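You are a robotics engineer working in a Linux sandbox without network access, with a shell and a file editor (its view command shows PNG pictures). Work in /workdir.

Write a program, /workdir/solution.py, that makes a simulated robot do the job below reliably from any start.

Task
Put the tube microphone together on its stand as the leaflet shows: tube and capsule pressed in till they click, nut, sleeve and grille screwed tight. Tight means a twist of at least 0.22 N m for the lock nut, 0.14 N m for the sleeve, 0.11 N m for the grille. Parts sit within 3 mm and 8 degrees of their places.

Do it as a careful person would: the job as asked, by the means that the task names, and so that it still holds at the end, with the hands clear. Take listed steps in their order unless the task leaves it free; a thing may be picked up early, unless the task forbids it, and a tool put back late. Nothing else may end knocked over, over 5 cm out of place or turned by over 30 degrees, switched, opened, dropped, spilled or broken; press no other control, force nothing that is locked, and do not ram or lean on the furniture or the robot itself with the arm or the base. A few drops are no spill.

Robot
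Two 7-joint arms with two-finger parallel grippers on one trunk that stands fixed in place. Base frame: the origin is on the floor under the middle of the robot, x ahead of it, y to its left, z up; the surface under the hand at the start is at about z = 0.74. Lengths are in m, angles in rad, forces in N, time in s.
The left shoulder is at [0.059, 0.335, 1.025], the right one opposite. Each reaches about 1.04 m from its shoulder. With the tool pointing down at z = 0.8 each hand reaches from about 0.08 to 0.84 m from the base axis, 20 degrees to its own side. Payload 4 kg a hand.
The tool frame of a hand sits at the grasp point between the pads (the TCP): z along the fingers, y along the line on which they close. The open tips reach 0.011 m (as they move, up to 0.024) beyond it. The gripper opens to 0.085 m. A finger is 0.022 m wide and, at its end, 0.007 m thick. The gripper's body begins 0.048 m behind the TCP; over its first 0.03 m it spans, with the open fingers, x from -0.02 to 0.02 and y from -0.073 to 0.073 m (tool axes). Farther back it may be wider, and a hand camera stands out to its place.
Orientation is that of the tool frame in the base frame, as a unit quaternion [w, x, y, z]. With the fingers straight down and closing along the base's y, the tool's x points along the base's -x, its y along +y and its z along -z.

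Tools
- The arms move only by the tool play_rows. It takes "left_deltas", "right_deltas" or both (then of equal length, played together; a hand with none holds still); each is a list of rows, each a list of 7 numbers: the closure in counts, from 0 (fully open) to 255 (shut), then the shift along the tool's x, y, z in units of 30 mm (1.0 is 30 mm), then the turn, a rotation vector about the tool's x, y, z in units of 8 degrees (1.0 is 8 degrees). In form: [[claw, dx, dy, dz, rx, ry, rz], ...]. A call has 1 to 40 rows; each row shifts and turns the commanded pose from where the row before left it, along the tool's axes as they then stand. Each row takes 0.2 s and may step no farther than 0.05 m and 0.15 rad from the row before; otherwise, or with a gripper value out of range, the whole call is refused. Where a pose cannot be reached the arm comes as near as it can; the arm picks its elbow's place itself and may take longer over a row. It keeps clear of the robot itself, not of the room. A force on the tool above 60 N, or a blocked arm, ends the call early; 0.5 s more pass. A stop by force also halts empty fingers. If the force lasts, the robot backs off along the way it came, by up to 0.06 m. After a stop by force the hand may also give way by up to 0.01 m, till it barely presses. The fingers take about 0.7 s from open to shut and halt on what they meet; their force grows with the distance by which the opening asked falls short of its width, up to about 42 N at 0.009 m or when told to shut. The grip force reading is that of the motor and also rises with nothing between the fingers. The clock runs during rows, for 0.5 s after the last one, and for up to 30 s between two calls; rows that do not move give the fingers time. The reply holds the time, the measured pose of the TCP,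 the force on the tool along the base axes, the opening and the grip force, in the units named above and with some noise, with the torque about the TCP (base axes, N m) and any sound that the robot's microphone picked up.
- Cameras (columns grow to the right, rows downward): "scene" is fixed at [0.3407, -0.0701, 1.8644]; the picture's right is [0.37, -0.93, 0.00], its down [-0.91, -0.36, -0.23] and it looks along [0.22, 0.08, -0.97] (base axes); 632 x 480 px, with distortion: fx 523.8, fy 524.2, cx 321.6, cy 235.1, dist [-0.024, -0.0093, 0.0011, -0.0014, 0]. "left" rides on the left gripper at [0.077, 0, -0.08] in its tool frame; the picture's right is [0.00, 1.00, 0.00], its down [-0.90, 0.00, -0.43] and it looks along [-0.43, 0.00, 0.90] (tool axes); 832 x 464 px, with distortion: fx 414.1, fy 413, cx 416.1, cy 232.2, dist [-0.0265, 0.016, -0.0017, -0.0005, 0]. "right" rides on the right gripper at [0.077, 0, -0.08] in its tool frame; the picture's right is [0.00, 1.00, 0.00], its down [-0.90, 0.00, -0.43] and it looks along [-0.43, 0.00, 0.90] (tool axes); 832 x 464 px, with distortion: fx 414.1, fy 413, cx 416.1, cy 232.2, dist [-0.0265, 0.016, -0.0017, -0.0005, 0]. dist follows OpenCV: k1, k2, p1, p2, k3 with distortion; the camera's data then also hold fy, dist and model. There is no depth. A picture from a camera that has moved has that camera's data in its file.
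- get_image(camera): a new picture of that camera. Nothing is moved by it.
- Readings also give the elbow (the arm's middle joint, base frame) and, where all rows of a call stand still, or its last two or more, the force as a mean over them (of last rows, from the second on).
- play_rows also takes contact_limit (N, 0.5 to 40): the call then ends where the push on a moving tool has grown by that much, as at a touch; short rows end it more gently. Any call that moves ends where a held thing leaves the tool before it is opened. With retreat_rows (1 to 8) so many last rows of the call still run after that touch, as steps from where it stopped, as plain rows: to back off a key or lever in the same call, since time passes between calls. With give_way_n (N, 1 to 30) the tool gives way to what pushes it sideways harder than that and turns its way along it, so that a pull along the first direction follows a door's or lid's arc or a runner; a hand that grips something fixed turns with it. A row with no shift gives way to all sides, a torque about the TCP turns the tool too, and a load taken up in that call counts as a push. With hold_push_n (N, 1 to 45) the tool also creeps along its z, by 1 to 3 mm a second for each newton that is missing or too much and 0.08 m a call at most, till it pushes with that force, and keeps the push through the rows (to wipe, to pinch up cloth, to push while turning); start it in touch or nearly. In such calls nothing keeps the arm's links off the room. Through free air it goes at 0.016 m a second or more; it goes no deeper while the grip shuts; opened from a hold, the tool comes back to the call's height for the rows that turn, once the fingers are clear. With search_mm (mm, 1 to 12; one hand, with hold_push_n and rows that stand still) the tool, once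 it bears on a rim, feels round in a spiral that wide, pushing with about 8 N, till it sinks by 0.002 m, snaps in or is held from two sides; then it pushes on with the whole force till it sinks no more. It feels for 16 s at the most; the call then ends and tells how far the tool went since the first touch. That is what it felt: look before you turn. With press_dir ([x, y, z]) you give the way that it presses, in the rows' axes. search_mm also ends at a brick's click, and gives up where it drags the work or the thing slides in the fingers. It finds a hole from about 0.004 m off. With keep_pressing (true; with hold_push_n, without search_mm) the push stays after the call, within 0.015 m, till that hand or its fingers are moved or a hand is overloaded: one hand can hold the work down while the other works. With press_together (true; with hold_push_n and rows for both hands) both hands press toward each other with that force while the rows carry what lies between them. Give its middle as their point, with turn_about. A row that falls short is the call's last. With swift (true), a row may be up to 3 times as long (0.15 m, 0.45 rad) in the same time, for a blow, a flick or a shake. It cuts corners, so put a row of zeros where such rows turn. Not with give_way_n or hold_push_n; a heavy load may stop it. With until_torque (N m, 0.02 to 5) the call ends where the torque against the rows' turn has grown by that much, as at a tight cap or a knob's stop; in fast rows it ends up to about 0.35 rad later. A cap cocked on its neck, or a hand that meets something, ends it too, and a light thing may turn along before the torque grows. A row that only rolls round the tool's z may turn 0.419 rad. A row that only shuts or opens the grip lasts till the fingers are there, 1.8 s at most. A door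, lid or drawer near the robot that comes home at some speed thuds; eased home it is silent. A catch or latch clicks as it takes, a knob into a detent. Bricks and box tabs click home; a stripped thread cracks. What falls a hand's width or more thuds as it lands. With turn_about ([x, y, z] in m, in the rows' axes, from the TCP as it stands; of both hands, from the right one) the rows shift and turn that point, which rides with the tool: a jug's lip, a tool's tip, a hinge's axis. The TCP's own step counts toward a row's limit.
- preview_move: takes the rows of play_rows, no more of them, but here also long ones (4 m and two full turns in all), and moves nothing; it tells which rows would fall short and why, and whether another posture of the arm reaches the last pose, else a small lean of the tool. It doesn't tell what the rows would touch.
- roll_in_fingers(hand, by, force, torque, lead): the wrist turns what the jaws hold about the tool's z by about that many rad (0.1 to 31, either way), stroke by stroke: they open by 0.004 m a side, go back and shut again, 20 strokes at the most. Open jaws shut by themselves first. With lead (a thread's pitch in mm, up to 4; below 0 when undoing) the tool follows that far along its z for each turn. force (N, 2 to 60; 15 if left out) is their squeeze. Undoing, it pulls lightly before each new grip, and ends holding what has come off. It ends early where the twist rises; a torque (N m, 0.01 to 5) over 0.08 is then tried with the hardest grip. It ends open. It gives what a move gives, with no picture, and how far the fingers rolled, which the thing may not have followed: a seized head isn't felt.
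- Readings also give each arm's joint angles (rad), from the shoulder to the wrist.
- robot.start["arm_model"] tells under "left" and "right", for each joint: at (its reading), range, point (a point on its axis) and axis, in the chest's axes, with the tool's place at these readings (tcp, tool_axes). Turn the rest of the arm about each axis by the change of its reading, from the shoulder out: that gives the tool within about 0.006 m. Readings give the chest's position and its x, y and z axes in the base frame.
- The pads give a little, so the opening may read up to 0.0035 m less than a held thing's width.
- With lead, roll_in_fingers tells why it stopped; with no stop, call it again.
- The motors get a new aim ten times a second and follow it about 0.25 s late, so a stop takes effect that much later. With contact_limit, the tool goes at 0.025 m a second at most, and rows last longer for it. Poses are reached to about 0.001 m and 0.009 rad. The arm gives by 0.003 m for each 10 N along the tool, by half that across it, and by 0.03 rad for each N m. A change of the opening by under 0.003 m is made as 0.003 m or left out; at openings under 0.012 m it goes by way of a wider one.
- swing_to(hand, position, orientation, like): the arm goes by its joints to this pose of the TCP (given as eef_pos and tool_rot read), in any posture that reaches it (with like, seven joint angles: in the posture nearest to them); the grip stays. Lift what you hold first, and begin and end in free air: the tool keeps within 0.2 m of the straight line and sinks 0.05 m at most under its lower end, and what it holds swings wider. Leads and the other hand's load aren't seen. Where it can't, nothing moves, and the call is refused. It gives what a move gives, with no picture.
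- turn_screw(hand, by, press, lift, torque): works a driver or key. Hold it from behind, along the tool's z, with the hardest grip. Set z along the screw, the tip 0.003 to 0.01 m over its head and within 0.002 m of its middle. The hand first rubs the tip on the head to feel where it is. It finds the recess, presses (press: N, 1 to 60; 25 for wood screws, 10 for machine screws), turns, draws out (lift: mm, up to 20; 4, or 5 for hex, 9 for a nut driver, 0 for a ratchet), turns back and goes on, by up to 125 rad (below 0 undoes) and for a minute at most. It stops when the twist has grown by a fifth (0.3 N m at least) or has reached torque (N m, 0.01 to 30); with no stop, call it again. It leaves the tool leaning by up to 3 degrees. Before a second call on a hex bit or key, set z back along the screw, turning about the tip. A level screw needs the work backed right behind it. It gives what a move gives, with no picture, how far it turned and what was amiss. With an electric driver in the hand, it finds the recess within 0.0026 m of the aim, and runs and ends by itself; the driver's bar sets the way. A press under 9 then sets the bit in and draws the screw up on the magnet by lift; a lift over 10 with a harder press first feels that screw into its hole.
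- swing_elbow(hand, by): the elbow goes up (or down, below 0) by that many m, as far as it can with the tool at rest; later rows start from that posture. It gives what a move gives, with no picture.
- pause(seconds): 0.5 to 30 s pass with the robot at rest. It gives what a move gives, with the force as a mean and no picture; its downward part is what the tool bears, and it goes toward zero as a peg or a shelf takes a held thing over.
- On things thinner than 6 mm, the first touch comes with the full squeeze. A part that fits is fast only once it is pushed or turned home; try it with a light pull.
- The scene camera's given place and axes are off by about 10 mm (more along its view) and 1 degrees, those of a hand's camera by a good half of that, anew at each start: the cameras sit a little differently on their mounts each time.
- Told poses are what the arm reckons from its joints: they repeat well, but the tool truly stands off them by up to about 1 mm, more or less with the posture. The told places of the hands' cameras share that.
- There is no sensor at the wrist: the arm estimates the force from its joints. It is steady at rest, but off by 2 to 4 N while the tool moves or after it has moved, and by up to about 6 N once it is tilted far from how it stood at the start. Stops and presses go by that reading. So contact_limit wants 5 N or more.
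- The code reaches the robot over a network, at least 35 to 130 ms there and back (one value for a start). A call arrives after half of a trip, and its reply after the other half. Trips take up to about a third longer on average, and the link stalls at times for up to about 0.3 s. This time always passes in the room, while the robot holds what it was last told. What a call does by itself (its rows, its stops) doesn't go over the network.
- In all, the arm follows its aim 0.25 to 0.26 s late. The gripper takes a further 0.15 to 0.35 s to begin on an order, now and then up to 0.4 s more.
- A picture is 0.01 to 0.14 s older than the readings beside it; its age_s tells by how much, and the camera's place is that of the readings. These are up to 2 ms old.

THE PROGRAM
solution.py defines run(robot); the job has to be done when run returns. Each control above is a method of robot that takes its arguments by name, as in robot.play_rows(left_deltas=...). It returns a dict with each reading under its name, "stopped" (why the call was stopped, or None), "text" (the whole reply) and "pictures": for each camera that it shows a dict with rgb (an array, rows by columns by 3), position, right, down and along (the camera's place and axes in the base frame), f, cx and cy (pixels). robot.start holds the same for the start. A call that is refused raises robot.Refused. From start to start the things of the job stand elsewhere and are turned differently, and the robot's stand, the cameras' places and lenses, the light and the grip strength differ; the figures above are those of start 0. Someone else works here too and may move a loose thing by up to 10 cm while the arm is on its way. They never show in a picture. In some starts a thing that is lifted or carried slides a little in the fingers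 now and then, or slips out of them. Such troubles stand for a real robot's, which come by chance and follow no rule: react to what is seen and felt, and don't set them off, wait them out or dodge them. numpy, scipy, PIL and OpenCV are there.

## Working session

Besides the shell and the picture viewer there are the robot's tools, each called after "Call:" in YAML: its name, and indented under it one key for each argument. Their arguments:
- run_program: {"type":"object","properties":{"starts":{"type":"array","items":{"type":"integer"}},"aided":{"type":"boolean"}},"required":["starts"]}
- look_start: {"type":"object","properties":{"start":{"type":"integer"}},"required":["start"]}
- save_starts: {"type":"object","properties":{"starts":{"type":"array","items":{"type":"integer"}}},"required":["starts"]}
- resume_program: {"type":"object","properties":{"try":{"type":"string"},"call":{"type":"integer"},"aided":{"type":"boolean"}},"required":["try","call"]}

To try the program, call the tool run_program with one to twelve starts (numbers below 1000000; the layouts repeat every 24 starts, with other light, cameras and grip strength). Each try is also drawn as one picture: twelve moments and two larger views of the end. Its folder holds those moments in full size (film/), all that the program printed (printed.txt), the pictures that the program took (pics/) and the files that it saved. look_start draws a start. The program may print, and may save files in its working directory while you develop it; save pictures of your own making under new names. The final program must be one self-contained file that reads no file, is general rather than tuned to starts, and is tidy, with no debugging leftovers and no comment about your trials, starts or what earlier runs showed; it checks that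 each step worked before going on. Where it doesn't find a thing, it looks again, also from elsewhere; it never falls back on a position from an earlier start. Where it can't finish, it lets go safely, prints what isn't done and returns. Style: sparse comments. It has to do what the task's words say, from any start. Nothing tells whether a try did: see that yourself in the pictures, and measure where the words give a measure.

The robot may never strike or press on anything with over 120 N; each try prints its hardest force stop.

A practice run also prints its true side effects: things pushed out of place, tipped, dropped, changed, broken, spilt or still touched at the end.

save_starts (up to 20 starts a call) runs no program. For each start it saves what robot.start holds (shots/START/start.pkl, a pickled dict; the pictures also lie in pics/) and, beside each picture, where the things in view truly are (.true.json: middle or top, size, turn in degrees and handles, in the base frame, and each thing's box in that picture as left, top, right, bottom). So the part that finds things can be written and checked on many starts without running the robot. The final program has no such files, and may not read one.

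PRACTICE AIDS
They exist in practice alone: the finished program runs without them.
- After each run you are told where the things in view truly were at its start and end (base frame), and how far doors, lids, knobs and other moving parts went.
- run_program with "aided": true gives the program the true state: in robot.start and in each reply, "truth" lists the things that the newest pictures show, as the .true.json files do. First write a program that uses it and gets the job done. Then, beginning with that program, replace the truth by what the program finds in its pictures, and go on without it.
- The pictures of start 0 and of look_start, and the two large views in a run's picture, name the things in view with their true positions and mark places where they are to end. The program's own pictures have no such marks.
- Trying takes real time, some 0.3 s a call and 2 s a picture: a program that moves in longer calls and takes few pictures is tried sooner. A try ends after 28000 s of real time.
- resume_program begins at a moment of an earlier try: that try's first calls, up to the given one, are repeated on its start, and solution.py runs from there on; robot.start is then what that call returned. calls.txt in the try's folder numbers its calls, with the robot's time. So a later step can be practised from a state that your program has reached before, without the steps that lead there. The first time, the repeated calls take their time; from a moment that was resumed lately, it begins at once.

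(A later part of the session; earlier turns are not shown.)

```bash
cd /workdir; cat src/10_geom.py src/20_shapes.py
```

```text
"""Puts the tube microphone together on its stand, in the order of the leaflet."""
import collections
import contextlib
import copy
import itertools

import cv2
import numpy as np
from scipy.spatial.transform import Rotation

MM = 0.001
DEG = np.pi / 180
TABLE = 0.74
HANDS = ("left", "right")
X, Y, Z = np.eye(3)


class Trouble(Exception):
    """A step did not go as planned."""


class Unreachable(Trouble):
    """An arm has no way to a pose."""


# ---------------------------------------------------------------- geometry

def norm(v):
    return np.linalg.norm(v, axis=-1)


def unit(v):
    v = np.asarray(v, float)
    return v / np.maximum(norm(v)[..., None], 1e-12)


def turn(vector):
    return Rotation.from_rotvec(vector).as_matrix()


def turn_of(matrix):
    return Rotation.from_matrix(matrix).as_rotvec()


def frame(place=(0, 0, 0), axes=np.eye(3)):
    pose = np.eye(4)
    pose[:3, :3], pose[:3, 3] = axes, place
    return pose


def spin(axis, angle):
    return frame(axes=turn(axis * angle))


def inv(pose):
    return frame(-pose[:3, :3].T @ pose[:3, 3], pose[:3, :3].T)


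def apply(pose, points):
    return np.asarray(points) @ pose[:3, :3].T + pose[:3, 3]


def shifted(pose, by):
    return frame(pose[:3, 3] + by, pose[:3, :3])


def apart(a, b):
    """Distance and angle between two poses."""
    return norm(a[:3, 3] - b[:3, 3]), norm(turn_of(a[:3, :3].T @ b[:3, :3]))


def nudge(step):
    return frame(step[:3], turn(step[3:]))


def part_way(a, b, share):
    change = inv(a) @ b
    return a @ nudge(share * np.r_[change[:3, 3], turn_of(change[:3, :3])])


def heading(v):
    return np.arctan2(v[1], v[0])


class Solids:
    """Boxes and cylinders; a row holds the middle, the axes, the half sizes and whether it is round."""

    def __init__(self, rows=()):
        self.rows = np.reshape(rows, (-1, 16))
        self.middle, self.half = self.rows[:, :3], self.rows[:, 12:15]
        self.axes, self.round = self.rows[:, 3:12].reshape(-1, 3, 3), self.rows[:, 15] > 0

    @staticmethod
    def one(pose, half, is_round=False):
        return Solids(np.r_[pose[:3, 3], pose[:3, :3].ravel(), half, is_round])

    def __add__(self, other):
        return Solids(np.vstack([self.rows, other.rows]))

    def at(self, pose):
        return Solids(np.c_[apply(pose, self.middle), (pose[:3, :3] @ self.axes).reshape(-1, 9), self.rows[:, 12:]])

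    def local(self, points):
        return (points[None] - self.middle[:, None]) @ self.axes

    def distance(self, points):
        flat = points.reshape(-1, 3)
        best = np.full(len(flat), 1.0)
        for middle, axes, half, is_round in zip(self.middle, self.axes, self.half, self.round):
            q = np.abs((flat - middle) @ axes)
            if is_round:
                q[:, 0], q[:, 1] = np.hypot(q[:, 0], q[:, 1]), -1
            q -= half
            out = np.maximum(q, 0)
            deep = np.minimum(np.maximum(np.maximum(q[:, 0], q[:, 1]), q[:, 2]), 0)
            best = np.minimum(best, np.sqrt(np.einsum("ij,ij->i", out, out)) + deep)
        return best.reshape(points.shape[:-1])

    def hide(self, points, eye, grow=0.0):
        """Which points have a solid between them and the eye."""
        if not len(self.rows) or not len(points):
            return np.zeros(len(points), bool)
        start = self.local(points)
        way = self.local(eye[None]) - start + 1e-12
        half = np.maximum(self.half + grow, 1e-5)[:, None]
        t0, t1 = (-half - start) / way, (half - start) / way
        enter, leave = np.minimum(t0, t1).max(2), np.maximum(t0, t1).min(2)
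        a, b = (way[..., :2] ** 2).sum(2), (way * start)[..., :2].sum(2)
        root = b * b - a * ((start[..., :2] ** 2).sum(2) - half[..., 0] ** 2)
        width = np.sqrt(np.maximum(root, 0))
        enter = np.where(self.round[:, None], np.maximum(enter, (-b - width) / a), enter)
        leave = np.where(self.round[:, None], np.minimum(leave, (-b + width) / a), leave)
        return (np.maximum(enter, 0) < np.minimum(leave, 1)).any(0)


# ---------------------------------------------------------------- shapes of the things (sizes in mm)

class Shape:
    """Sharp edges, curved skin, coloured spots and solids of a thing in its own frame."""

    def __init__(self, step=2.0, contrast=1.0):
        self.step, self.contrast = step, contrast
        self.edges, self.skin, self.spots = np.zeros((0, 6)), np.zeros((0, 6)), np.zeros((0, 7))
        self.solids, self.hull = Solids(), Solids()

    @property
    def points(self):
        return np.vstack([self.edges, self.skin])[:, :3]

    def _add(self, name, points, ways, at, *extra):
        rows = np.c_[apply(at, points.reshape(-1, 3) * MM), ways.reshape(-1, 3) @ at[:3, :3].T]
        rows = np.c_[rows, np.tile(extra, (len(rows), 1))]
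        setattr(self, name, np.vstack([getattr(self, name), rows]))
        return self

    def join(self, other, at):
        for name in ("edges", "skin", "spots"):
            rows = getattr(other, name)
            rows = np.c_[apply(at, rows[:, :3]), rows[:, 3:6] @ at[:3, :3].T, rows[:, 6:]]
            setattr(self, name, np.vstack([getattr(self, name), rows]))
        self.solids += other.solids.at(at)
        self.hull += other.hull.at(at)
        return self

    def squeezed(self, way, share):
        """The shape pressed together along a direction."""
        shape, change = Shape(self.step, self.contrast), np.eye(3) - (1 - min(share, 1)) * np.outer(way, way)
        shape.edges, shape.skin = (np.c_[rows[:, :3] @ change, rows[:, 3:]] for rows in (self.edges, self.skin))
        shape.solids = self.solids
        return shape

    def _along(self, a, b, step=None):
        a, b = np.array(a, float), np.array(b, float)
        count = max(1, round(norm(b - a) / (step or self.step)))
        return a + (np.arange(count)[:, None] + 0.5) / count * (b - a)

    def _round(self, count):
        angle = np.arange(count) * 2 * np.pi / count
        return np.c_[np.cos(angle), np.sin(angle), np.zeros(count)]

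    def solid(self, middle, half, is_round=False, at=np.eye(4), opaque=True):
        piece = Solids.one(at @ frame(np.array(middle) * MM), np.array(half) * MM, is_round)
        self.hull += piece
        if opaque:
            self.solids += piece
        return self

    def circle(self, r, z, at=np.eye(4)):
        out = self._round(max(12, round(2 * np.pi * r / self.step)))
        return self._add("edges", out * r + Z * z, np.cross(Z, out), at)

    def line(self, *corners, at=np.eye(4)):
        for a, b in zip(corners, corners[1:]):
            points = self._along(a, b)
            self._add("edges", points, np.tile(unit(np.subtract(b, a)), (len(points), 1)), at)
        return self

    def rectangle(self, x0, x1, y, z, at=np.eye(4)):
        return self.line((x0, -y, z), (x1, -y, z), (x1, y, z), (x0, y, z), (x0, -y, z), at=at)

    def turned(self, *profile, at=np.eye(4), colour=None, outline=True):
        """The surface swept by a profile of (r, z) points that runs with the outside to its right."""
        for a, b in zip(profile, profile[1:]):
            dr, dz = unit(np.subtract(b, a))
            for r, z in self._along(a, b) if outline and abs(dz) > 0.05 else ():
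                out = self._round(60)
                self._add("skin", out * r + Z * z, out * dz - Z * dr, at)
            for r, z in self._along(a, b, 2 * self.step) if colour is not None else ():
                out = self._round(max(4, round(np.pi * r / self.step)))
                self._add("spots", out * r + Z * z, out * dz - Z * dr, at, colour)
        return self

    def rod(self, r, z0, z1, at=np.eye(4), colour=None, rims=(0, 1), opaque=True):
        for k in rims:
            self.circle(r, (z0, z1)[k], at)
        self.turned((r, z0), (r, z1), at=at, colour=colour)
        return self.solid((0, 0, (z0 + z1) / 2), (r, r, (z1 - z0) / 2), True, at, opaque)

    def face(self, r0, r1, z, colour, at=np.eye(4)):
        """A flat ring; it faces up where r0 > r1."""
        return self.turned((r0, z), (r1, z), at=at, colour=colour)

    def stripe(self, a, b, normal, colour, at=np.eye(4)):
        points = self._along(a, b, 2 * self.step)
        return self._add("spots", points, np.tile(normal, (len(points), 1)), at, colour)

    def block(self, x0, x1, y, z0, z1, at=np.eye(4), colour=None):
        self.rectangle(x0, x1, y, z0, at).rectangle(x0, x1, y, z1, at)
        for a, b in itertools.product((x0, x1), (-y, y)):
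            self.line((a, b, z0), (a, b, z1), at=at)
        if colour is not None:
            for a in self._along([x0], [x1], 2 * self.step)[:, 0]:
                self.stripe((a, -y, z1), (a, y, z1), Z, colour, at)
        return self.solid(((x0 + x1) / 2, 0, (z0 + z1) / 2), ((x1 - x0) / 2, y, (z1 - z0) / 2), at=at)

    def star(self, outer, inner, half):
        """Cords that zigzag between six outer and six inner points, each given as (r, z)."""
        corners = [turn(Z * k * 30 * DEG) @ np.insert((inner, outer)[k % 2], 1, 0) for k in range(13)]
        for a, b in zip(corners, corners[1:]):
            aside = unit(np.cross(Z, b - a)) * half
            self.line(a + aside, b + aside).line(a - aside, b - aside)
        return self

    def bend(self, r, z, radius, first, last, at=np.eye(4), colour=None):
        """A rounded rim: an arc about (r, z), swept round the axis."""
        angle = np.linspace(first, last, round((last - first) / 9) + 1) * DEG
        count = max(24, round(2 * np.pi * (r + radius) / self.step))
        out = self._round(count)
        for k, a in enumerate(angle):
            normal = (out * np.cos(a) + Z * np.sin(a)) @ turn(Z * k * 2.4)
            self._add("skin", (out * r + Z * z) @ turn(Z * k * 2.4) + normal * radius, normal, at)
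        profile = np.c_[r + radius * np.cos(angle), z + radius * np.sin(angle)][::5]
        return self.turned(*profile, at=at, colour=colour, outline=False)


def beside(x):
    return frame((x * MM, 0, 0))


BLACK, GREY, BRASS, TEAL, RED, WOOD, PALE, MIRROR, BARE = range(9)
POST, SOCKET, DISC = 65, -61, 13
SCREEN = frame((0, 0, 0.1657), turn(Y * 90 * DEG))
BOARD = spin(Y, -63 * DEG)
DRAWING = BOARD @ frame((0.046, -0.154, 0))
CUP = (Shape().rod(26.8, 0, 25.2, colour=BLACK).circle(25.2, 25.2).face(26, 0, 25.2, BLACK).face(0, 26, 0, BLACK)
       .bend(41.8, 2.7, 2.8, -180, 180, colour=BLACK))
EYE = (Shape().block(POST - 12.7, POST + 12.7, 12.8, 0, 11.5, colour=BLACK).rectangle(POST - 5.9, POST + 5.9, 5.9, 11.5)
       .rectangle(POST - 5.9, POST + 5.9, 5.9, 0).block(41, POST - 12.7, 6.7, 0, 11.5).star((42.1, 5.4), (27.9, 12.1), 1.13))
GAUZE = (Shape(3).bend(42.9, 0, 4.1, -180, 180).face(40, 0, 1, BLACK).face(0, 40, -1, BLACK)
         .solid((0, 0, 0), (44, 44, 1), True))
STEM = Shape(3).block(-3, 3, 6.1, 0, 41).rod(6.2, 41, 120, colour=BLACK, rims=(0,))
NUT_HOLE = Shape(0.8).circle(4.3, 0)
# Of the parts that are not round: the round piece, its place and its greatest slant, and the rest.
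PIECES = {"mount": (CUP, np.eye(4), 60, EYE), "filter": (GAUZE, SCREEN, 90, STEM)}

SHAPES = {
    "base": Shape(2.5).rod(89.8, 1.5, 9.3, beside(DISC))
    .turned((86, 12), (0, 16), at=beside(DISC), colour=BLACK, outline=False)
    .solid((DISC, 0, 6), (87.5, 87.5, 6), True).solid((DISC, 0, 8), (84, 84, 8), True, opaque=False)
    .rod(15.1, 16.2, 24.6).rod(6.15, 25, 33.7, rims=(1,))
    .rod(10, 14.5, 36, beside(POST)).block(POST - 5, POST + 5, 5, 36, 45.4).rod(3.6, 45.4, 56, beside(POST), rims=(1,))
    .block(SOCKET - 7.7, SOCKET + 7.7, 11.7, 15.3, 39).rectangle(SOCKET - 3.6, SOCKET + 3.6, 6.7, 39),
    "ring": Shape(1.5).rod(14.35, 0.4, 8.9, colour=RED).circle(7.4, 9.8).circle(7.4, 0.2)
    .face(14, 7.4, 10, RED).face(7.4, 14, 0, RED).solid((0, 0, 5), (13, 13, 5), True),
    "mount": Shape().join(CUP, np.eye(4)).join(EYE, np.eye(4)).solid((0, 0, 4.5), (45, 45, 4.5), True, opaque=False),
    "nut": Shape(1.5).rod(13.9, 0.5, 16, colour=MIRROR, rims=(0,)).circle(13.05, 17.7).circle(4.3, 0)
    .face(12, 0, 17.7, MIRROR).face(5, 13, 0, MIRROR).solid((0, 0, 16.5), (13, 13, 1.2), True),
    "body": Shape().rod(23.05, 1.55, 29.45).rod(23.05, 29.45, 33.1, colour=BLACK, rims=(1,))
    .rod(23.05, 33.1, 35.55, rims=(1,)).rod(19.6, 37.2, 43.5, colour=BRASS).circle(18.15, 45.5)
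    .circle(6.85, 45.5).face(18, 7, 46, BRASS).face(0, 21, 0, MIRROR).solid((0, 0, 22.7), (17.5, 17.5, 22.7), True),
    "tube": Shape(1.2, 0.55).rod(5.2, 0, 14, rims=(), opaque=False).rod(10.45, 9, 43.2, rims=(0,), opaque=False)
    .rod(6.05, 14.6, 38.6, colour=GREY, rims=()).rod(8.9, 14.15, 15.1, rims=()).rod(8.9, 38.15, 39.1, rims=())
    .circle(8.9, 14.65).circle(8.9, 38.6).turned((10, 44.8), (7.9, 51.7), colour=GREY).circle(10, 44.8).circle(7.9, 51.7)
    .solid((0, 0, 45.8), (9.4, 9.4, 1), True).solid((0, 0, 48.2), (7.9, 7.9, 3.5), True)
    .solid((0, 0, 51), (7, 7, 6), True, opaque=False),
    "sleeve": Shape().rod(22.95, 0.1, 76.95, colour=TEAL).circle(20.3, 0).rod(19.8, 78.2, 84.2, colour=BRASS, rims=(0,))
    .circle(18.2, 86).circle(4.85, 86).face(18, 5, 86, BRASS).face(0, 19, 0, BLACK)
    .solid((0, 0, 82), (17.5, 17.5, 4), True),
    "capsule": Shape(1.2).rod(3.7, 0.5, 6, rims=(0,)).rod(11.95, 7.95, 19.65, colour=BRASS)
    .rod(11.95, 19.65, 22.4, rims=(1,)).rod(11.95, 22.4, 27.6, colour=BRASS, rims=(1,)).circle(10.9, 29).circle(9.77, 29)
    .face(4, 11, 6, BRASS).face(11, 0, 29, BRASS).solid((0, 0, 17.5), (10.6, 10.6, 11.5), True),
    "grille": Shape().rod(23, 0.1, 12.2).circle(20.3, 0.1).rod(22.7, 12.2, 39.7, colour=GREY, rims=())
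    .bend(4.5, 39.7, 18.2, 0, 90, colour=GREY).face(0, 19, 0, BLACK).solid((0, 0, 46), (17, 17, 7), True)
    .solid((0, 0, 50), (14, 14, 8), True, opaque=False),
    "filter": Shape(3).join(STEM, np.eye(4)).join(GAUZE, SCREEN).solid((0, 0, 0), (47, 47, 4), True, SCREEN, opaque=False),
    "holder": Shape(4).block(-175, 35, 35, 0, 24, colour=WOOD).circle(6.8, 24, beside(-148))
    .circle(4.7, 24, beside(-85)),
    "leaflet": Shape(8).block(0, 297, 210, -4, 0, BOARD, PALE).solid((148.5, 0, -86), (148.5, 210, 86), at=BOARD)
    .rectangle(96, 185, 202, 0, BOARD).rectangle(7, 274, 101, 0, BOARD).line((7, 0, 0), (274, 0, 0), at=BOARD)
    .stripe((-10, -210, 0), (-10, 210, 0), Z, BARE).stripe((-30, -210, 0), (-30, 210, 0), Z, BARE)
    .stripe((-50, -210, 0), (-50, 210, 0), Z, BARE).circle(35, 0, DRAWING).face(34, 2, 0, BLACK, DRAWING)
    .solid((-7, 0, 10), (11, 210, 10), opaque=False),
}


def fingertip(width):
    """How far the tips reach beyond the TCP at an opening."""
    return 0.05715 * np.sqrt(1 - ((width / 2 - 0.005) / 0.05715) ** 2) - 0.0322


def pads(width):
    """The finger pads in the tool frame."""
    shape, tip = Shape(1.5), fingertip(width) / MM
    for side in (1, -1):
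        inner, outer, root = side * (width / MM / 2 + 0.3), side * (width / MM / 2 + 6.7), tip - 37.5
        shape.line((11, outer, tip - 16), (11, outer, tip - 5)).line((11, inner, root), (11, outer, root))
        shape.line((-11, inner, root + 3), (-11, inner, tip - 5)).line((-6, inner, tip), (6, inner, tip))
        shape.stripe((11, (inner + outer) / 2, root), (11, (inner + outer) / 2, tip - 5), X, BLACK)
    return shape
```

```bash
cd /workdir; cat src/30_vision.py src/35_find.py
```

```text
# ---------------------------------------------------------------- seeing

def lookup(image, uv):
    uv = np.asarray(uv, np.float32)
    flat = uv.reshape(-1, 2)
    padded = np.zeros(((len(flat) // 1000 + 1) * 1000, 2), np.float32)
    padded[:len(flat)] = flat
    values = cv2.remap(image, padded.reshape(-1, 1000, 2), None, cv2.INTER_LINEAR)
    return values.reshape(len(padded), -1)[:len(flat)].reshape(uv.shape[:-1] + image.shape[2:])


def blur(image, sigma):
    return cv2.GaussianBlur(image, (0, 0), sigma)


def gradients(image):
    gx, gy = (cv2.Sobel(image, cv2.CV_32F, k, 1 - k, scale=1 / 8) for k in (1, 0))
    return (gx * gx).mean(2), (gy * gy).mean(2), (gx * gy).mean(2)


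def doubled(normal):
    return np.c_[normal[:, 0] ** 2 - normal[:, 1] ** 2, 2 * normal[:, 0] * normal[:, 1]]


def ramp(value, low, high):
    return np.clip((value - low) / (high - low), 0, 1)


def paints(rgb, table):
    """How much each pixel looks like each of the colours, going by its ratio to the table's."""
    ratio = np.log((rgb + 4) / (table + 4))
    light, red, yellow = ratio.mean(2), ratio[..., 0] - ratio[..., 1], ratio[..., 1] - ratio[..., 2]
    plain = ramp(np.abs(red), 0.2, 0.12) * ramp(yellow, 0.3, 0.15)
    cool, glare = ramp(red + 2 * yellow, -0.06, -0.13), ramp(light, 0.3, 0.45)
    maps = {
        BLACK: plain * ramp(light, -0.45, -0.7),
        GREY: plain * np.maximum(ramp(light, -0.35, -0.6), cool) * ramp(light, -1.7, -1.3),
        BRASS: np.maximum(ramp(yellow, 0.25, 0.45) * ramp(red, 0.45, 0.3), glare * 0.7),
        TEAL: ramp(red, -0.15, -0.28),
        RED: ramp(red, 0.3, 0.45),
        WOOD: ramp(np.abs(red - 0.21), 0.12, 0.07) * ramp(np.abs(yellow - 0.22), 0.16, 0.1) * ramp(light, -1, -0.7),
        PALE: np.maximum(plain * cool * ramp(light, -0.9, -0.6), glare),
    }
    maps[MIRROR], maps[BARE] = maps[PALE], 1 - maps[PALE]
    return [(255 * maps[colour]).astype(np.uint8) for colour in sorted(maps)]


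class View:
    """A picture with its camera's pose and maps of its sharp edges and its colours."""

    def __init__(self, picture, mount=np.eye(4), blockers=Solids(), table=None):
        axes = np.array([picture["right"], picture["down"], picture["along"]]).T
        self.told = frame(picture["position"], turn(turn_of(axes)))
        self.tool, self.mount, self.blockers, self.table = self.told @ inv(CAMERA), mount, blockers, table
        self.focal = np.array([picture["f"], picture.get("fy", picture["f"])])
        self.centre = np.array([picture["cx"], picture["cy"]])
        self.lens = np.array(picture.get("dist", np.zeros(5)), float)
        self.rgb = blur(picture["rgb"].astype(np.float32), 0.7)
        self.size = np.array(self.rgb.shape[1::-1])
        xx, yy, xy = gradients(self.rgb)
        broad = gradients(blur(self.rgb, 2.5))
        self.noise = max(float(np.median(np.sqrt(xx + yy))), 0.3)
        sharp = np.maximum(np.sqrt(xx + yy) - np.sqrt(broad[0] + broad[1]), 0)
        self.edgy = sharp ** 2 / (sharp ** 2 + (2 * self.noise + 0.6) ** 2)
        # Edge directions as doubled angles, so that light-dark and dark-light count alike.
        self.field = np.dstack([xx - yy, 2 * xy]) * (self.edgy / (xx + yy + 1e-6))[..., None]
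        self.sigma, self.soft, self.paints = None, None, None

    @property
    def pose(self):
        return self.told @ self.mount

    def soft_field(self, sigma):
        if sigma != self.sigma:
            soft = blur(self.field, sigma) * np.hypot(1, sigma / 1.2).astype(np.float32)
            self.sigma, self.soft = sigma, soft / np.maximum(np.hypot(soft[..., :1], soft[..., 1:]), 1)
        return self.soft

    def table_colour(self):
        points = table_points(0.02, TABLE)
        return np.median(lookup(self.rgb, self.pixels(points[self.visible(points, Solids(), Solids())])), 0)

    def looks_like(self, colour, points):
        self.paints = self.paints or paints(self.rgb, self.table)
        return lookup(self.paints[colour], self.pixels(points)) / np.float32(255)

    def pixels(self, points):
        q = apply(inv(self.pose), points)
        a, b = (q[..., k] / np.maximum(q[..., 2], 1e-3) for k in (0, 1))
        k1, k2, p1, p2 = self.lens[:4]
        rr = np.minimum(a * a + b * b, 2)
        gain = 1 + k1 * rr + k2 * rr * rr
        return np.stack([a * gain + 2 * p1 * a * b + p2 * (rr + 2 * a * a),
                         b * gain + p1 * (rr + 2 * b * b) + 2 * p2 * a * b], -1) * self.focal + self.centre

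    def inside(self, uv, border=4):
        return ((uv > border) & (uv < self.size - border)).all(-1)

    def visible(self, points, own, others, margin=-0.2 * MM):
        eye = self.pose[:3, 3]
        keep = np.flatnonzero(self.inside(self.pixels(points)))
        for solids, grow in ((own, -0.4 * MM), (self.blockers, 1.0 * MM), (others, margin)):
            keep = keep[~solids.hide(points[keep], eye, grow)]
        return keep

    def outline(self, shape, pose, others=Solids()):
        """Visible edge points of a shape: place, pixel, normal in the picture and pixels moved per metre."""
        eye = apply(inv(pose), self.pose[:3, 3])
        sight = unit(shape.edges[:, :3] - eye)
        across = np.cross(shape.edges[:, 3:], sight)
        grazed = np.abs((unit(shape.skin[:, :3] - eye) * shape.skin[:, 3:]).sum(1)) < 0.055
        rows = np.vstack([np.c_[shape.edges[:, :3], unit(across)][norm(across) > 0.15], shape.skin[grazed]])
        points = apply(pose, rows[:, :3])
        keep = self.visible(points, shape.solids.at(pose), others)
        keep = keep[np.argsort(keep * 0.618 % 1)]
        uv, cell = self.pixels(points[keep]), max(shape.step * MM * self.focal[0] / norm(eye), 1.5)
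        once = np.unique(np.round(uv / cell) @ (1, 4096), return_index=True)[1]  # edges that coincide count once
        keep, uv = keep[once], uv[once]
        points, normal = points[keep], rows[keep, 3:] @ pose[:3, :3].T
        slope = np.stack([self.pixels(points + 1e-5 * axis) - uv for axis in (X, Y, Z)], 1) / 1e-5
        run = np.einsum("ni,nik->nk", np.cross(normal, points - self.pose[:3, 3]), slope)
        return points, uv, unit(run[:, ::-1] * [1, -1]), slope

    def nearest_edges(self, uv, normal, reach):
        """Signed distance in pixels to the likeliest edge along each normal, and how much it counts."""
        steps = np.arange(-np.ceil(reach * 2) - 3, np.ceil(reach * 2) + 4) / 2
        line = uv[:, None] + steps[:, None] * normal[:, None]
        side = normal[:, None, ::-1] * [1, -1]
        profile = sum(lookup(self.rgb, line + k * side) for k in (-1, 0, 1)) / 3
        rise = np.sqrt(((profile[:, 2:] - profile[:, :-2]) ** 2).mean(2))
        before, here, after = rise[:, :-2], rise[:, 1:-1], rise[:, 2:]
        where = steps[2:-2] + 0.25 * (before - after) / np.minimum(before - 2 * here + after, -1e-6)
        agree = np.maximum((lookup(self.field, line[:, 2:-2]) * doubled(normal)[:, None]).sum(2), 0) ** 2
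        agree *= (here >= before) & (here > after)
        best = (agree * np.sqrt(here) * np.exp(-(steps[2:-2] / reach) ** 2)).argmax(1)
        rows = np.arange(len(uv))
        return np.clip(where[rows, best], -reach - 1, reach + 1), agree[rows, best]


def edge_terms(view, shape, pose, others, reach):
    """Edge misfits of a shape in a view, their weights, the points, and how a point's shift changes its misfit."""
    points, uv, normal, slope = view.outline(shape, pose, others)
    misfit, weight = view.nearest_edges(uv, normal, reach)
    weight = weight / (1 + (misfit / (0.6 * reach)) ** 2) ** 2
    return misfit, weight, points, np.einsum("nik,nk->ni", slope, normal)


def levers(points, pull, about):
    """Change of each misfit for a shift along, and a turn about, the axes of a frame."""
    return np.c_[pull @ about[:3, :3], np.cross(points - about[:3, 3], pull) @ about[:3, :3]]


def refine(shape, pose, views, spread, about=None, others=Solids(), reaches=(3, 2, 2, 1.5, 1.5)):
    """Fits a pose to the edges. spread tells how far it may be off along and about the axes of a frame."""
    about = frame(pose[:3, 3]) if about is None else about
    spread = np.asarray(spread, float)
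    first, step, support = inv(about) @ pose, np.zeros(6), 0.0
    for reach in reaches:
        terms = [edge_terms(view, shape, pose, others, reach) for view in views]
        misfit, weight, points, pull = (np.concatenate(column) for column in zip(*terms))
        lever = levers(points, pull, about @ frame(step[:3] * spread[:3])) * spread
        step += np.linalg.solve((lever.T * weight) @ lever + np.eye(6), (lever.T * weight) @ misfit - step)
        pose = about @ nudge(step * spread) @ first
        support = weight.sum() / (len(weight) + 10) / shape.contrast
    return pose, support


def grid(reach, step, axes=(X, Y)):
    line = np.arange(-round(reach / step), round(reach / step) + 1) * step
    return np.array(list(itertools.product(line, repeat=len(axes)))) @ np.array(axes)


def sample(count, most):
    """At most so many evenly spread indices, and how many each stands for."""
    return np.linspace(0, count - 1, min(most, count)).astype(int), max(count / most, 1)


def edge_scores(view, shape, pose, shifts, others, sigma, most=160):
    """For each shift of the pose, how well the picture's edges agree with the shape's, summed; and their count."""
    points, _, normal, _ = view.outline(shape, pose, others)
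    pick, share = sample(len(points), most)
    found = lookup(view.soft_field(sigma), view.pixels(points[pick] + shifts[:, None]))
    return np.einsum("snk,nk->s", found, doubled(normal[pick])) * share, len(points)


def peaks(shape, poses, views, shifts, others=Solids(), sigma=1.5, most=160, count=3):
    """The best few of the poses with their shifts, each some way from the others, and their scores."""
    scores = []
    for pose in poses:
        sums, counts = zip(*(edge_scores(view, shape, pose, shifts, others, sigma, most) for view in views))
        scores.append(sum(sums) / (sum(counts) + 10))
    scores, found = np.array(scores), []
    marks = (shape.edges if len(shape.edges) else shape.skin)[:, :3]
    marks = marks[sample(len(marks), 8)[0]]
    marks = np.array([apply(pose, marks) for pose in poses])[:, None] + shifts[:, None]
    while len(found) < count and scores.max() > -1:
        k, j = np.unravel_index(scores.argmax(), scores.shape)
        found.append((shifted(poses[k], shifts[j]), scores[k, j]))
        scores[norm(marks - marks[k, j]).max(-1) < 2.1 * MM] = -1
    return found


def seek(*arguments, **options):
    return peaks(*arguments, **options, count=1)[0]


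def turned_about(pose, point, angles):
    return [frame(point) @ spin(Z, angle) @ frame(-point) @ pose for angle in angles]


def calibrate(views, base):
    """How a hand's camera truly sits, from its views of the open fingers and of the stand base.

    Also gives the base's pose, and how well it fits in all the views and in the last.
    """
    shape, fingers = SHAPES["base"], pads(OPEN)
    views, bare = ([copy.copy(view) for view in views] for _ in range(2))
    for view in bare:
        view.blockers = Solids()
    shifts = grid(28 * MM, 2 * MM, (Z,))[:, None] + grid(16 * MM, MM)
    scores = np.zeros(shifts.shape[:2])
    for view, (k, layer) in itertools.product(bare, enumerate(shifts)):
        trial = view, fingers, view.tool, -layer @ view.pose[:3, :3].T, Solids()
        scores[k] += edge_scores(*trial, 3)[0] * colour_scores(*trial)[0]
    mount = views[0].mount @ frame(shifts.reshape(-1, 3)[scores.argmax()])
    spread = np.r_[0.02, 0.02, 0.001, 2e-4, 2e-4, 0.2, 0.008, 0.008, 0.008, 0.012, 0.012, 0.012]
    for k, reach in enumerate((8, 5, 0, 8, 6, 4, 3, 2, 2, 1.5, 1.5)):
        for view in views + bare:
            view.mount = mount
        if not reach:
            base = seek(shape, [base], views, grid(0.036, 0.002), sigma=4)[0]
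            middle = apply(base, X * DISC * MM)
            base = seek(shape, turned_about(base, middle, np.arange(120) * 3 * DEG), views, grid(0.002, 0.002),
                        sigma=3, most=600)[0]
            continue
        normal = np.eye(12)
        right = np.r_[0, 0, TABLE - base[2, 3], np.cross(base[:3, 2], Z)[:2], 0, -mount[:3, 3], -turn_of(mount[:3, :3])]
        right, supports = right / spread, []
        for view, thing, pose in [(v, fingers, v.tool) for v in bare] + [(v, shape, base) for v in views if k > 1]:
            misfit, weight, points, pull = edge_terms(view, thing, pose, Solids(), reach)
            if thing is shape:
                supports.append((weight.sum(), len(weight) + 3))
            else:
                weight = weight / len(views)
            lever = np.c_[levers(points, pull, frame(base[:3, 3])) * (thing is shape), -levers(points, pull, view.pose)]
            lever *= spread
            normal, right = normal + (lever.T * weight) @ lever, right + (lever.T * weight) @ misfit
        step = np.linalg.solve(normal, right) * spread
        base, mount = frame(base[:3, 3] + step[:3], turn(step[3:6]) @ base[:3, :3]), mount @ nudge(step[6:])
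    agreeing, count = np.transpose(supports)
    return mount, base, agreeing.sum() / count.sum(), agreeing[-1] / count[-1]


# ---------------------------------------------------------------- finding things on the table

TABLE_TOP = np.array([0.6, 0.1, TABLE]), 1.0  # a level top that things may lie on: its middle and its radius
PERCHED = 0.05, 2 * MM  # how far the tilt and the height of a thing that is not flat on the table may be off


def table_points(step, height):
    x, y = np.meshgrid(np.arange(0.27, 1.0, step), np.arange(-0.47, 0.68, step), indexing="ij")
    return np.stack([x, y, np.full_like(x, height)], -1).reshape(-1, 3)


def blobs(colour, radius, height, views, screens, hulls=Solids(), top=TABLE_TOP, count=8):
    """The free places on a top where the views agree best on a patch of a colour."""
    step, (middle, reach) = float(np.clip(radius / 3, 0.004, 0.012)), top
    points = table_points(step, middle[2] + height)
    found = [view.looks_like(colour, points) for view in views]
    live = np.flatnonzero((np.max(found, 0) > 0.3) & (norm(points - middle) < reach))
    live = live[hulls.distance(points[live]) > 0]
    total, seen = np.zeros(len(points)), np.full(len(points), 0.3)
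    for view, values in zip(views, found):
        eye = view.pose[:3, 3]
        behind = eye + (points[live] - eye) * (eye[2] - middle[2] - 4 * MM) / (eye[2] - middle[2] - height)
        keep = live[view.visible(behind, Solids(), screens, 5 * MM)]
        total[keep] += values[keep]
        seen[keep] += 1
    evidence = blur(((total / seen) ** 2).reshape(len(np.unique(points[:, 0])), -1), 0.6 * radius / step).ravel()
    places = []
    while len(places) < count and evidence.max() > 0.02:
        places.append(points[evidence.argmax()])
        evidence[norm(points - places[-1]) < 1.5 * radius + 0.01] = 0
    return places


def colour_scores(view, shape, pose, shifts, others, most=120):
    """For each shift of the pose, how many of the shape's visible spots have their colour; and their count."""
    eye = apply(inv(pose), view.pose[:3, 3])
    sight, normal = unit(eye - shape.spots[:, :3]), shape.spots[:, 3:6]
    shows_ceiling = (2 * dot(sight, normal)[:, None] * normal - sight) @ pose[2, :3] > 0.5
    spots = shape.spots[(dot(sight, normal) > 0.25) & (shows_ceiling | (shape.spots[:, 6] != MIRROR))]
    pick, share = sample(len(spots), most)
    spots = spots[pick]
    points = apply(pose, spots[:, :3])
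    keep = view.visible(points, shape.solids.at(pose), others)
    total = np.zeros(len(shifts))
    for colour in np.unique(spots[keep, 6]):
        found = view.looks_like(int(colour), points[keep][spots[keep, 6] == colour] + shifts[:, None])
        shows_hand = colour == MIRROR and norm(eye) < 0.215
        total += np.maximum(found, 0.8 * shows_hand).sum(1)
    return total * share, len(keep) * share


def colour_match(shape, pose, views, others, shifts=np.zeros((1, 3))):
    sums, counts = zip(*(colour_scores(view, shape, pose, shifts, others) for view in views))
    return (sum(sums) + 1) / (sum(counts) + 4)


def absent(shape, pose, views, others):
    """Whether the views have a thing's place in plain sight, without its colours."""
    sums, counts = zip(*(colour_scores(view, shape, pose, np.zeros((1, 3)), others) for view in views))
    return sum(counts) > 20 and sum(sums)[0] < 0.3 * sum(counts)


def extent(shape):
    """The middle of a shape and how far it reaches from there."""
    middle = (shape.points.min(0) + shape.points.max(0)) / 2
    return middle, norm(shape.points - middle).max()


def yaws(pose, point, reach, step):
    return turned_about(pose, point, grid(reach, step, [[1.0]])[:, 0]) if reach else [pose]


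class Sighting:
    """A pose of a thing, and how well the edges and the colours in the pictures agree with it."""

    def __init__(self, pose, support, colour):
        self.pose, self.support, self.colour = pose, support, colour
        self.credible, self.sure = support * colour > 0.07, support * colour > 0.13

    def doubted(self, share):
        return Sighting(self.pose, share * self.support, self.colour)


UNSEEN = Sighting(None, 0, 0)


def best_of(sightings):
    return max(sightings, key=lambda sighting: sighting.support * sighting.colour)


def settle(shape, pose, views, others, swing, reach=5 * MM, tilt=1e-4, rise=2e-4, count=3):
    """Fits a thing that rests near a pose."""
    (middle, size), sightings = extent(shape), []
    spread = (0.004, 0.004, rise, tilt, tilt, 0.08 if swing else 1e-4)
    poses = yaws(pose, apply(pose, middle), swing, min(4 * MM / size, 7 * DEG))
    for pose, _ in peaks(shape, poses, views, grid(reach, max(reach / 8, MM)), others, max(reach / (4 * MM), 1.5), count=count):
        pose, support = refine(shape, pose, views, spread, frame(apply(pose, middle)), others, (4, 3, 2, 1.5, 1.5))
        sightings.append(Sighting(pose, support, colour_match(shape, pose, views, others)[0]))
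    return best_of(sightings)


def slanted(name, place, views, others, propped):
    """Fits a part that rests at any slant about over a place, on the table or propped on something."""
    shape, (core, at, most, rest) = SHAPES[name], PIECES.get(name, (SHAPES[name], np.eye(4), 165, None))
    middle, poses, sightings = extent(core)[0], [], [UNSEEN]
    place = np.r_[place[:2], TABLE]
    views = [view for view in views if view.inside(view.pixels(place), -40)] or views
    for tilt in np.arange(15, most + 1, 15) * DEG:
        tipped = spin(Y, tilt) @ frame(-middle)
        poses += turned_about(shifted(tipped, place - Z * apply(tipped, core.points)[:, 2].min()), place, ROUND)
    shifts = np.vstack([grid(0.024, 0.004) + Z * rise * MM for rise in ((0, 8, 16, 24) if propped else (0,))])
    spread = (3e-3, 3e-3, 3e-3, 0.1, 0.1, 0.1)
    for pose, _ in peaks(core, poses, views, shifts, others, 4, count=8):
        pose = refine(core, pose, views, spread, frame(apply(pose, middle)), others, (7, 5, 4, 3))[0]
        if rest:
            turns = pose @ spins(np.arange(120) * 3 * DEG) @ inv(at)
            pose = seek(rest, turns, views, np.zeros((1, 3)), others + core.solids.at(pose), 3, 400)[0]
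            leans = [pose @ at @ frame(axes=turn(lean)) @ inv(at) for lean in grid(15 * DEG, 3 * DEG)]
            pose = seek(shape, leans, views, grid(4 * MM, 2 * MM, (X, Y, Z)), others, 2)[0]
        pose, support = refine(shape, pose, views, spread, frame(apply(pose @ at, middle)), others, (4, 3, 2, 1.5, 1.5))
        if -6 * MM < apply(pose, shape.points)[:, 2].min() - TABLE < (0.04 if propped else 6 * MM):
            sightings.append(Sighting(pose, support, colour_match(shape, pose, views, others)[0]))
    return best_of(sightings).doubted(0.75)


def tube_profiles(pose, view, along):
    """Along a lying tube: how light and how streaky its core is, and what lines run beside and across the core."""
    axis, across = pose[:3, 2], np.arange(-12, 12.1, 0.5)
    side = unit(np.cross(axis, view.pose[:3, 3] - pose[:3, 3]))
    points = pose[:3, 3] + (along[:, None, None] * axis + across[:, None] * side) * MM
    grey, core = np.log(lookup(view.rgb, view.pixels(points)) + 4).mean(2), abs(across) <= 5
    streaks = cv2.GaussianBlur(grey, (0, 0), sigmaX=0.5, sigmaY=3)
    streaks = abs(np.roll(streaks, 2, 1) + np.roll(streaks, -2, 1) - 2 * streaks)
    lines = sum(abs(np.gradient(np.gradient(grey, axis=k), axis=k)) for k in (0, 1))
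    bars = abs(np.gradient(cv2.GaussianBlur(grey, (0, 0), sigmaX=2, sigmaY=0.5), axis=0))
    return (np.percentile(grey[:, core], 30, axis=1), np.log(np.median(streaks[:, core], 1) + 0.004),
            np.log(lines[:, abs(abs(across) - 8.8) < 1.8].mean(1) + 1e-4),
            np.log(np.median(bars[:, abs(across) <= 8], 1) + 0.004))


def tube_way_round(pose, views):
    """The lying tube's pose, shifted and turned end for end so that pins, plate and dome are where the views have them."""
    middle, along = apply(pose, Z * 26 * MM), np.arange(-24, 76.1, 0.5)
    views = [view for view in views if abs(dot(unit(view.pose[:3, 3] - middle), pose[:3, 2])) < 0.5]
    if not views:
        return pose
    light, pins, glass, bars = np.mean([tube_profiles(pose, view, along) for view in views], 0)
    # Each cue is greater over the first stretch of the tube than over the second (mm from the ends of the pins).
    cues = ((light, (8, 13.5), (15.5, 21)), (light, (52.5, 56), (46, 51)), (0.5 * light, (1, 13), (46, 51)),
            (0.7 * pins, (1, 9), (-9, -2)), (0.7 * pins, (9, 13), (39.5, 43)),
            (0.8 * glass, (46, 52), (1, 7)), (0.7 * glass, (40, 52), (57, 64)),
            (0.4 * bars, (13.5, 15.5), (17, 24)), (0.3 * bars, (37.5, 39.5), (29, 36)))

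    def likeness(guess):
        way, shift = guess
        at = along[::way] - shift
        return sum(cue[(at >= a) & (at <= b)].mean() - cue[(at >= c) & (at <= d)].mean() for cue, (a, b), (c, d) in cues)

    way, shift = max(itertools.product((1, -1), np.arange(-11, 11.1, 0.5)), key=likeness)
    return turned_about(pose, middle, [np.pi * (way < 0)])[0] @ frame(Z * shift * MM)


def nut_way_round(pose, views):
    """The nut's pose, turned end for end if the views show its hole at the other end."""
    def holed(end):
        facing = [view for view in views if dot(unit(end[:3, 3] - view.pose[:3, 3]), end[:3, 2]) > 0.35
                  and len(view.outline(NUT_HOLE, end)[0]) > 8]
        return max((refine(NUT_HOLE, end, [view], (6e-4, 6e-4, 6e-4, 0, 0, 0))[1] for view in facing), default=0.06)

    return max(pose, pose @ PARTS["nut"].flipped, key=holed)


def hunt(shape, rest, turns, views, others, hulls, patch, top):
    """Looks all over a top for a thing in a rest pose, by the colour that it then shows from above."""
    (middle, size), play = extent(shape), () if top is TABLE_TOP else PERCHED
    upper = shape.spots[shape.spots[:, 3:6] @ rest[2, :3] > 0.3]
    colour = np.bincount(upper[:, 6].astype(int)).argmax()
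    height = min(apply(rest, upper[upper[:, 6] == colour, :3])[:, 2].mean(), 0.03 if size > 0.1 else 0.1)
    found, core = [UNSEEN], (shape.spots[::5, :3] + middle) / 2
    for place in blobs(colour, patch, height, views, others, hulls, top):
        near = [view for view in views if view.inside(view.pixels(place), -40)] or views
        centred, tried = shifted(rest, np.r_[place[:2] - apply(rest, middle)[:2], top[0][2]]), []
        for pose in turned_about(centred, place, ROUND if turns else [0]):
            for reach in (0.6 * size, 0.15 * size):
                shifts = grid(reach, reach / 4)
                match = colour_match(shape, pose, near, others, shifts)
                pose = shifted(pose, shifts[(match - 0.2 * norm(shifts)).argmax()])
            tried.append((match.max(), pose))
        best = max(match for match, _ in tried)
        if best < max(0.3, 0.7 * best_of(found).colour):
            continue
        step, scored = 0.02 * size + 0.5 * MM, []
        for match, pose in tried:
            if match > 0.8 * best:
                poses = yaws(pose, apply(pose, middle), 5 * DEG if turns and size > 0.05 else 0, 5 * DEG)
                pose, score = seek(shape, poses, near, grid((12 if size > 0.2 else 6) * step, step), others, 1.5 + 10 * size)
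                scored.append((score * match, pose))
        scored.sort(key=lambda row: -row[0])
        sightings = [settle(shape, pose, near, others, 7 * DEG * turns, 5 * MM, *play, count=1) for _, pose in scored[:3]]
        found += [sighting for sighting in sightings if hulls.distance(apply(sighting.pose, core)).min() > -2 * MM]
    return best_of(found).doubted(0.6 if play else 1)
```

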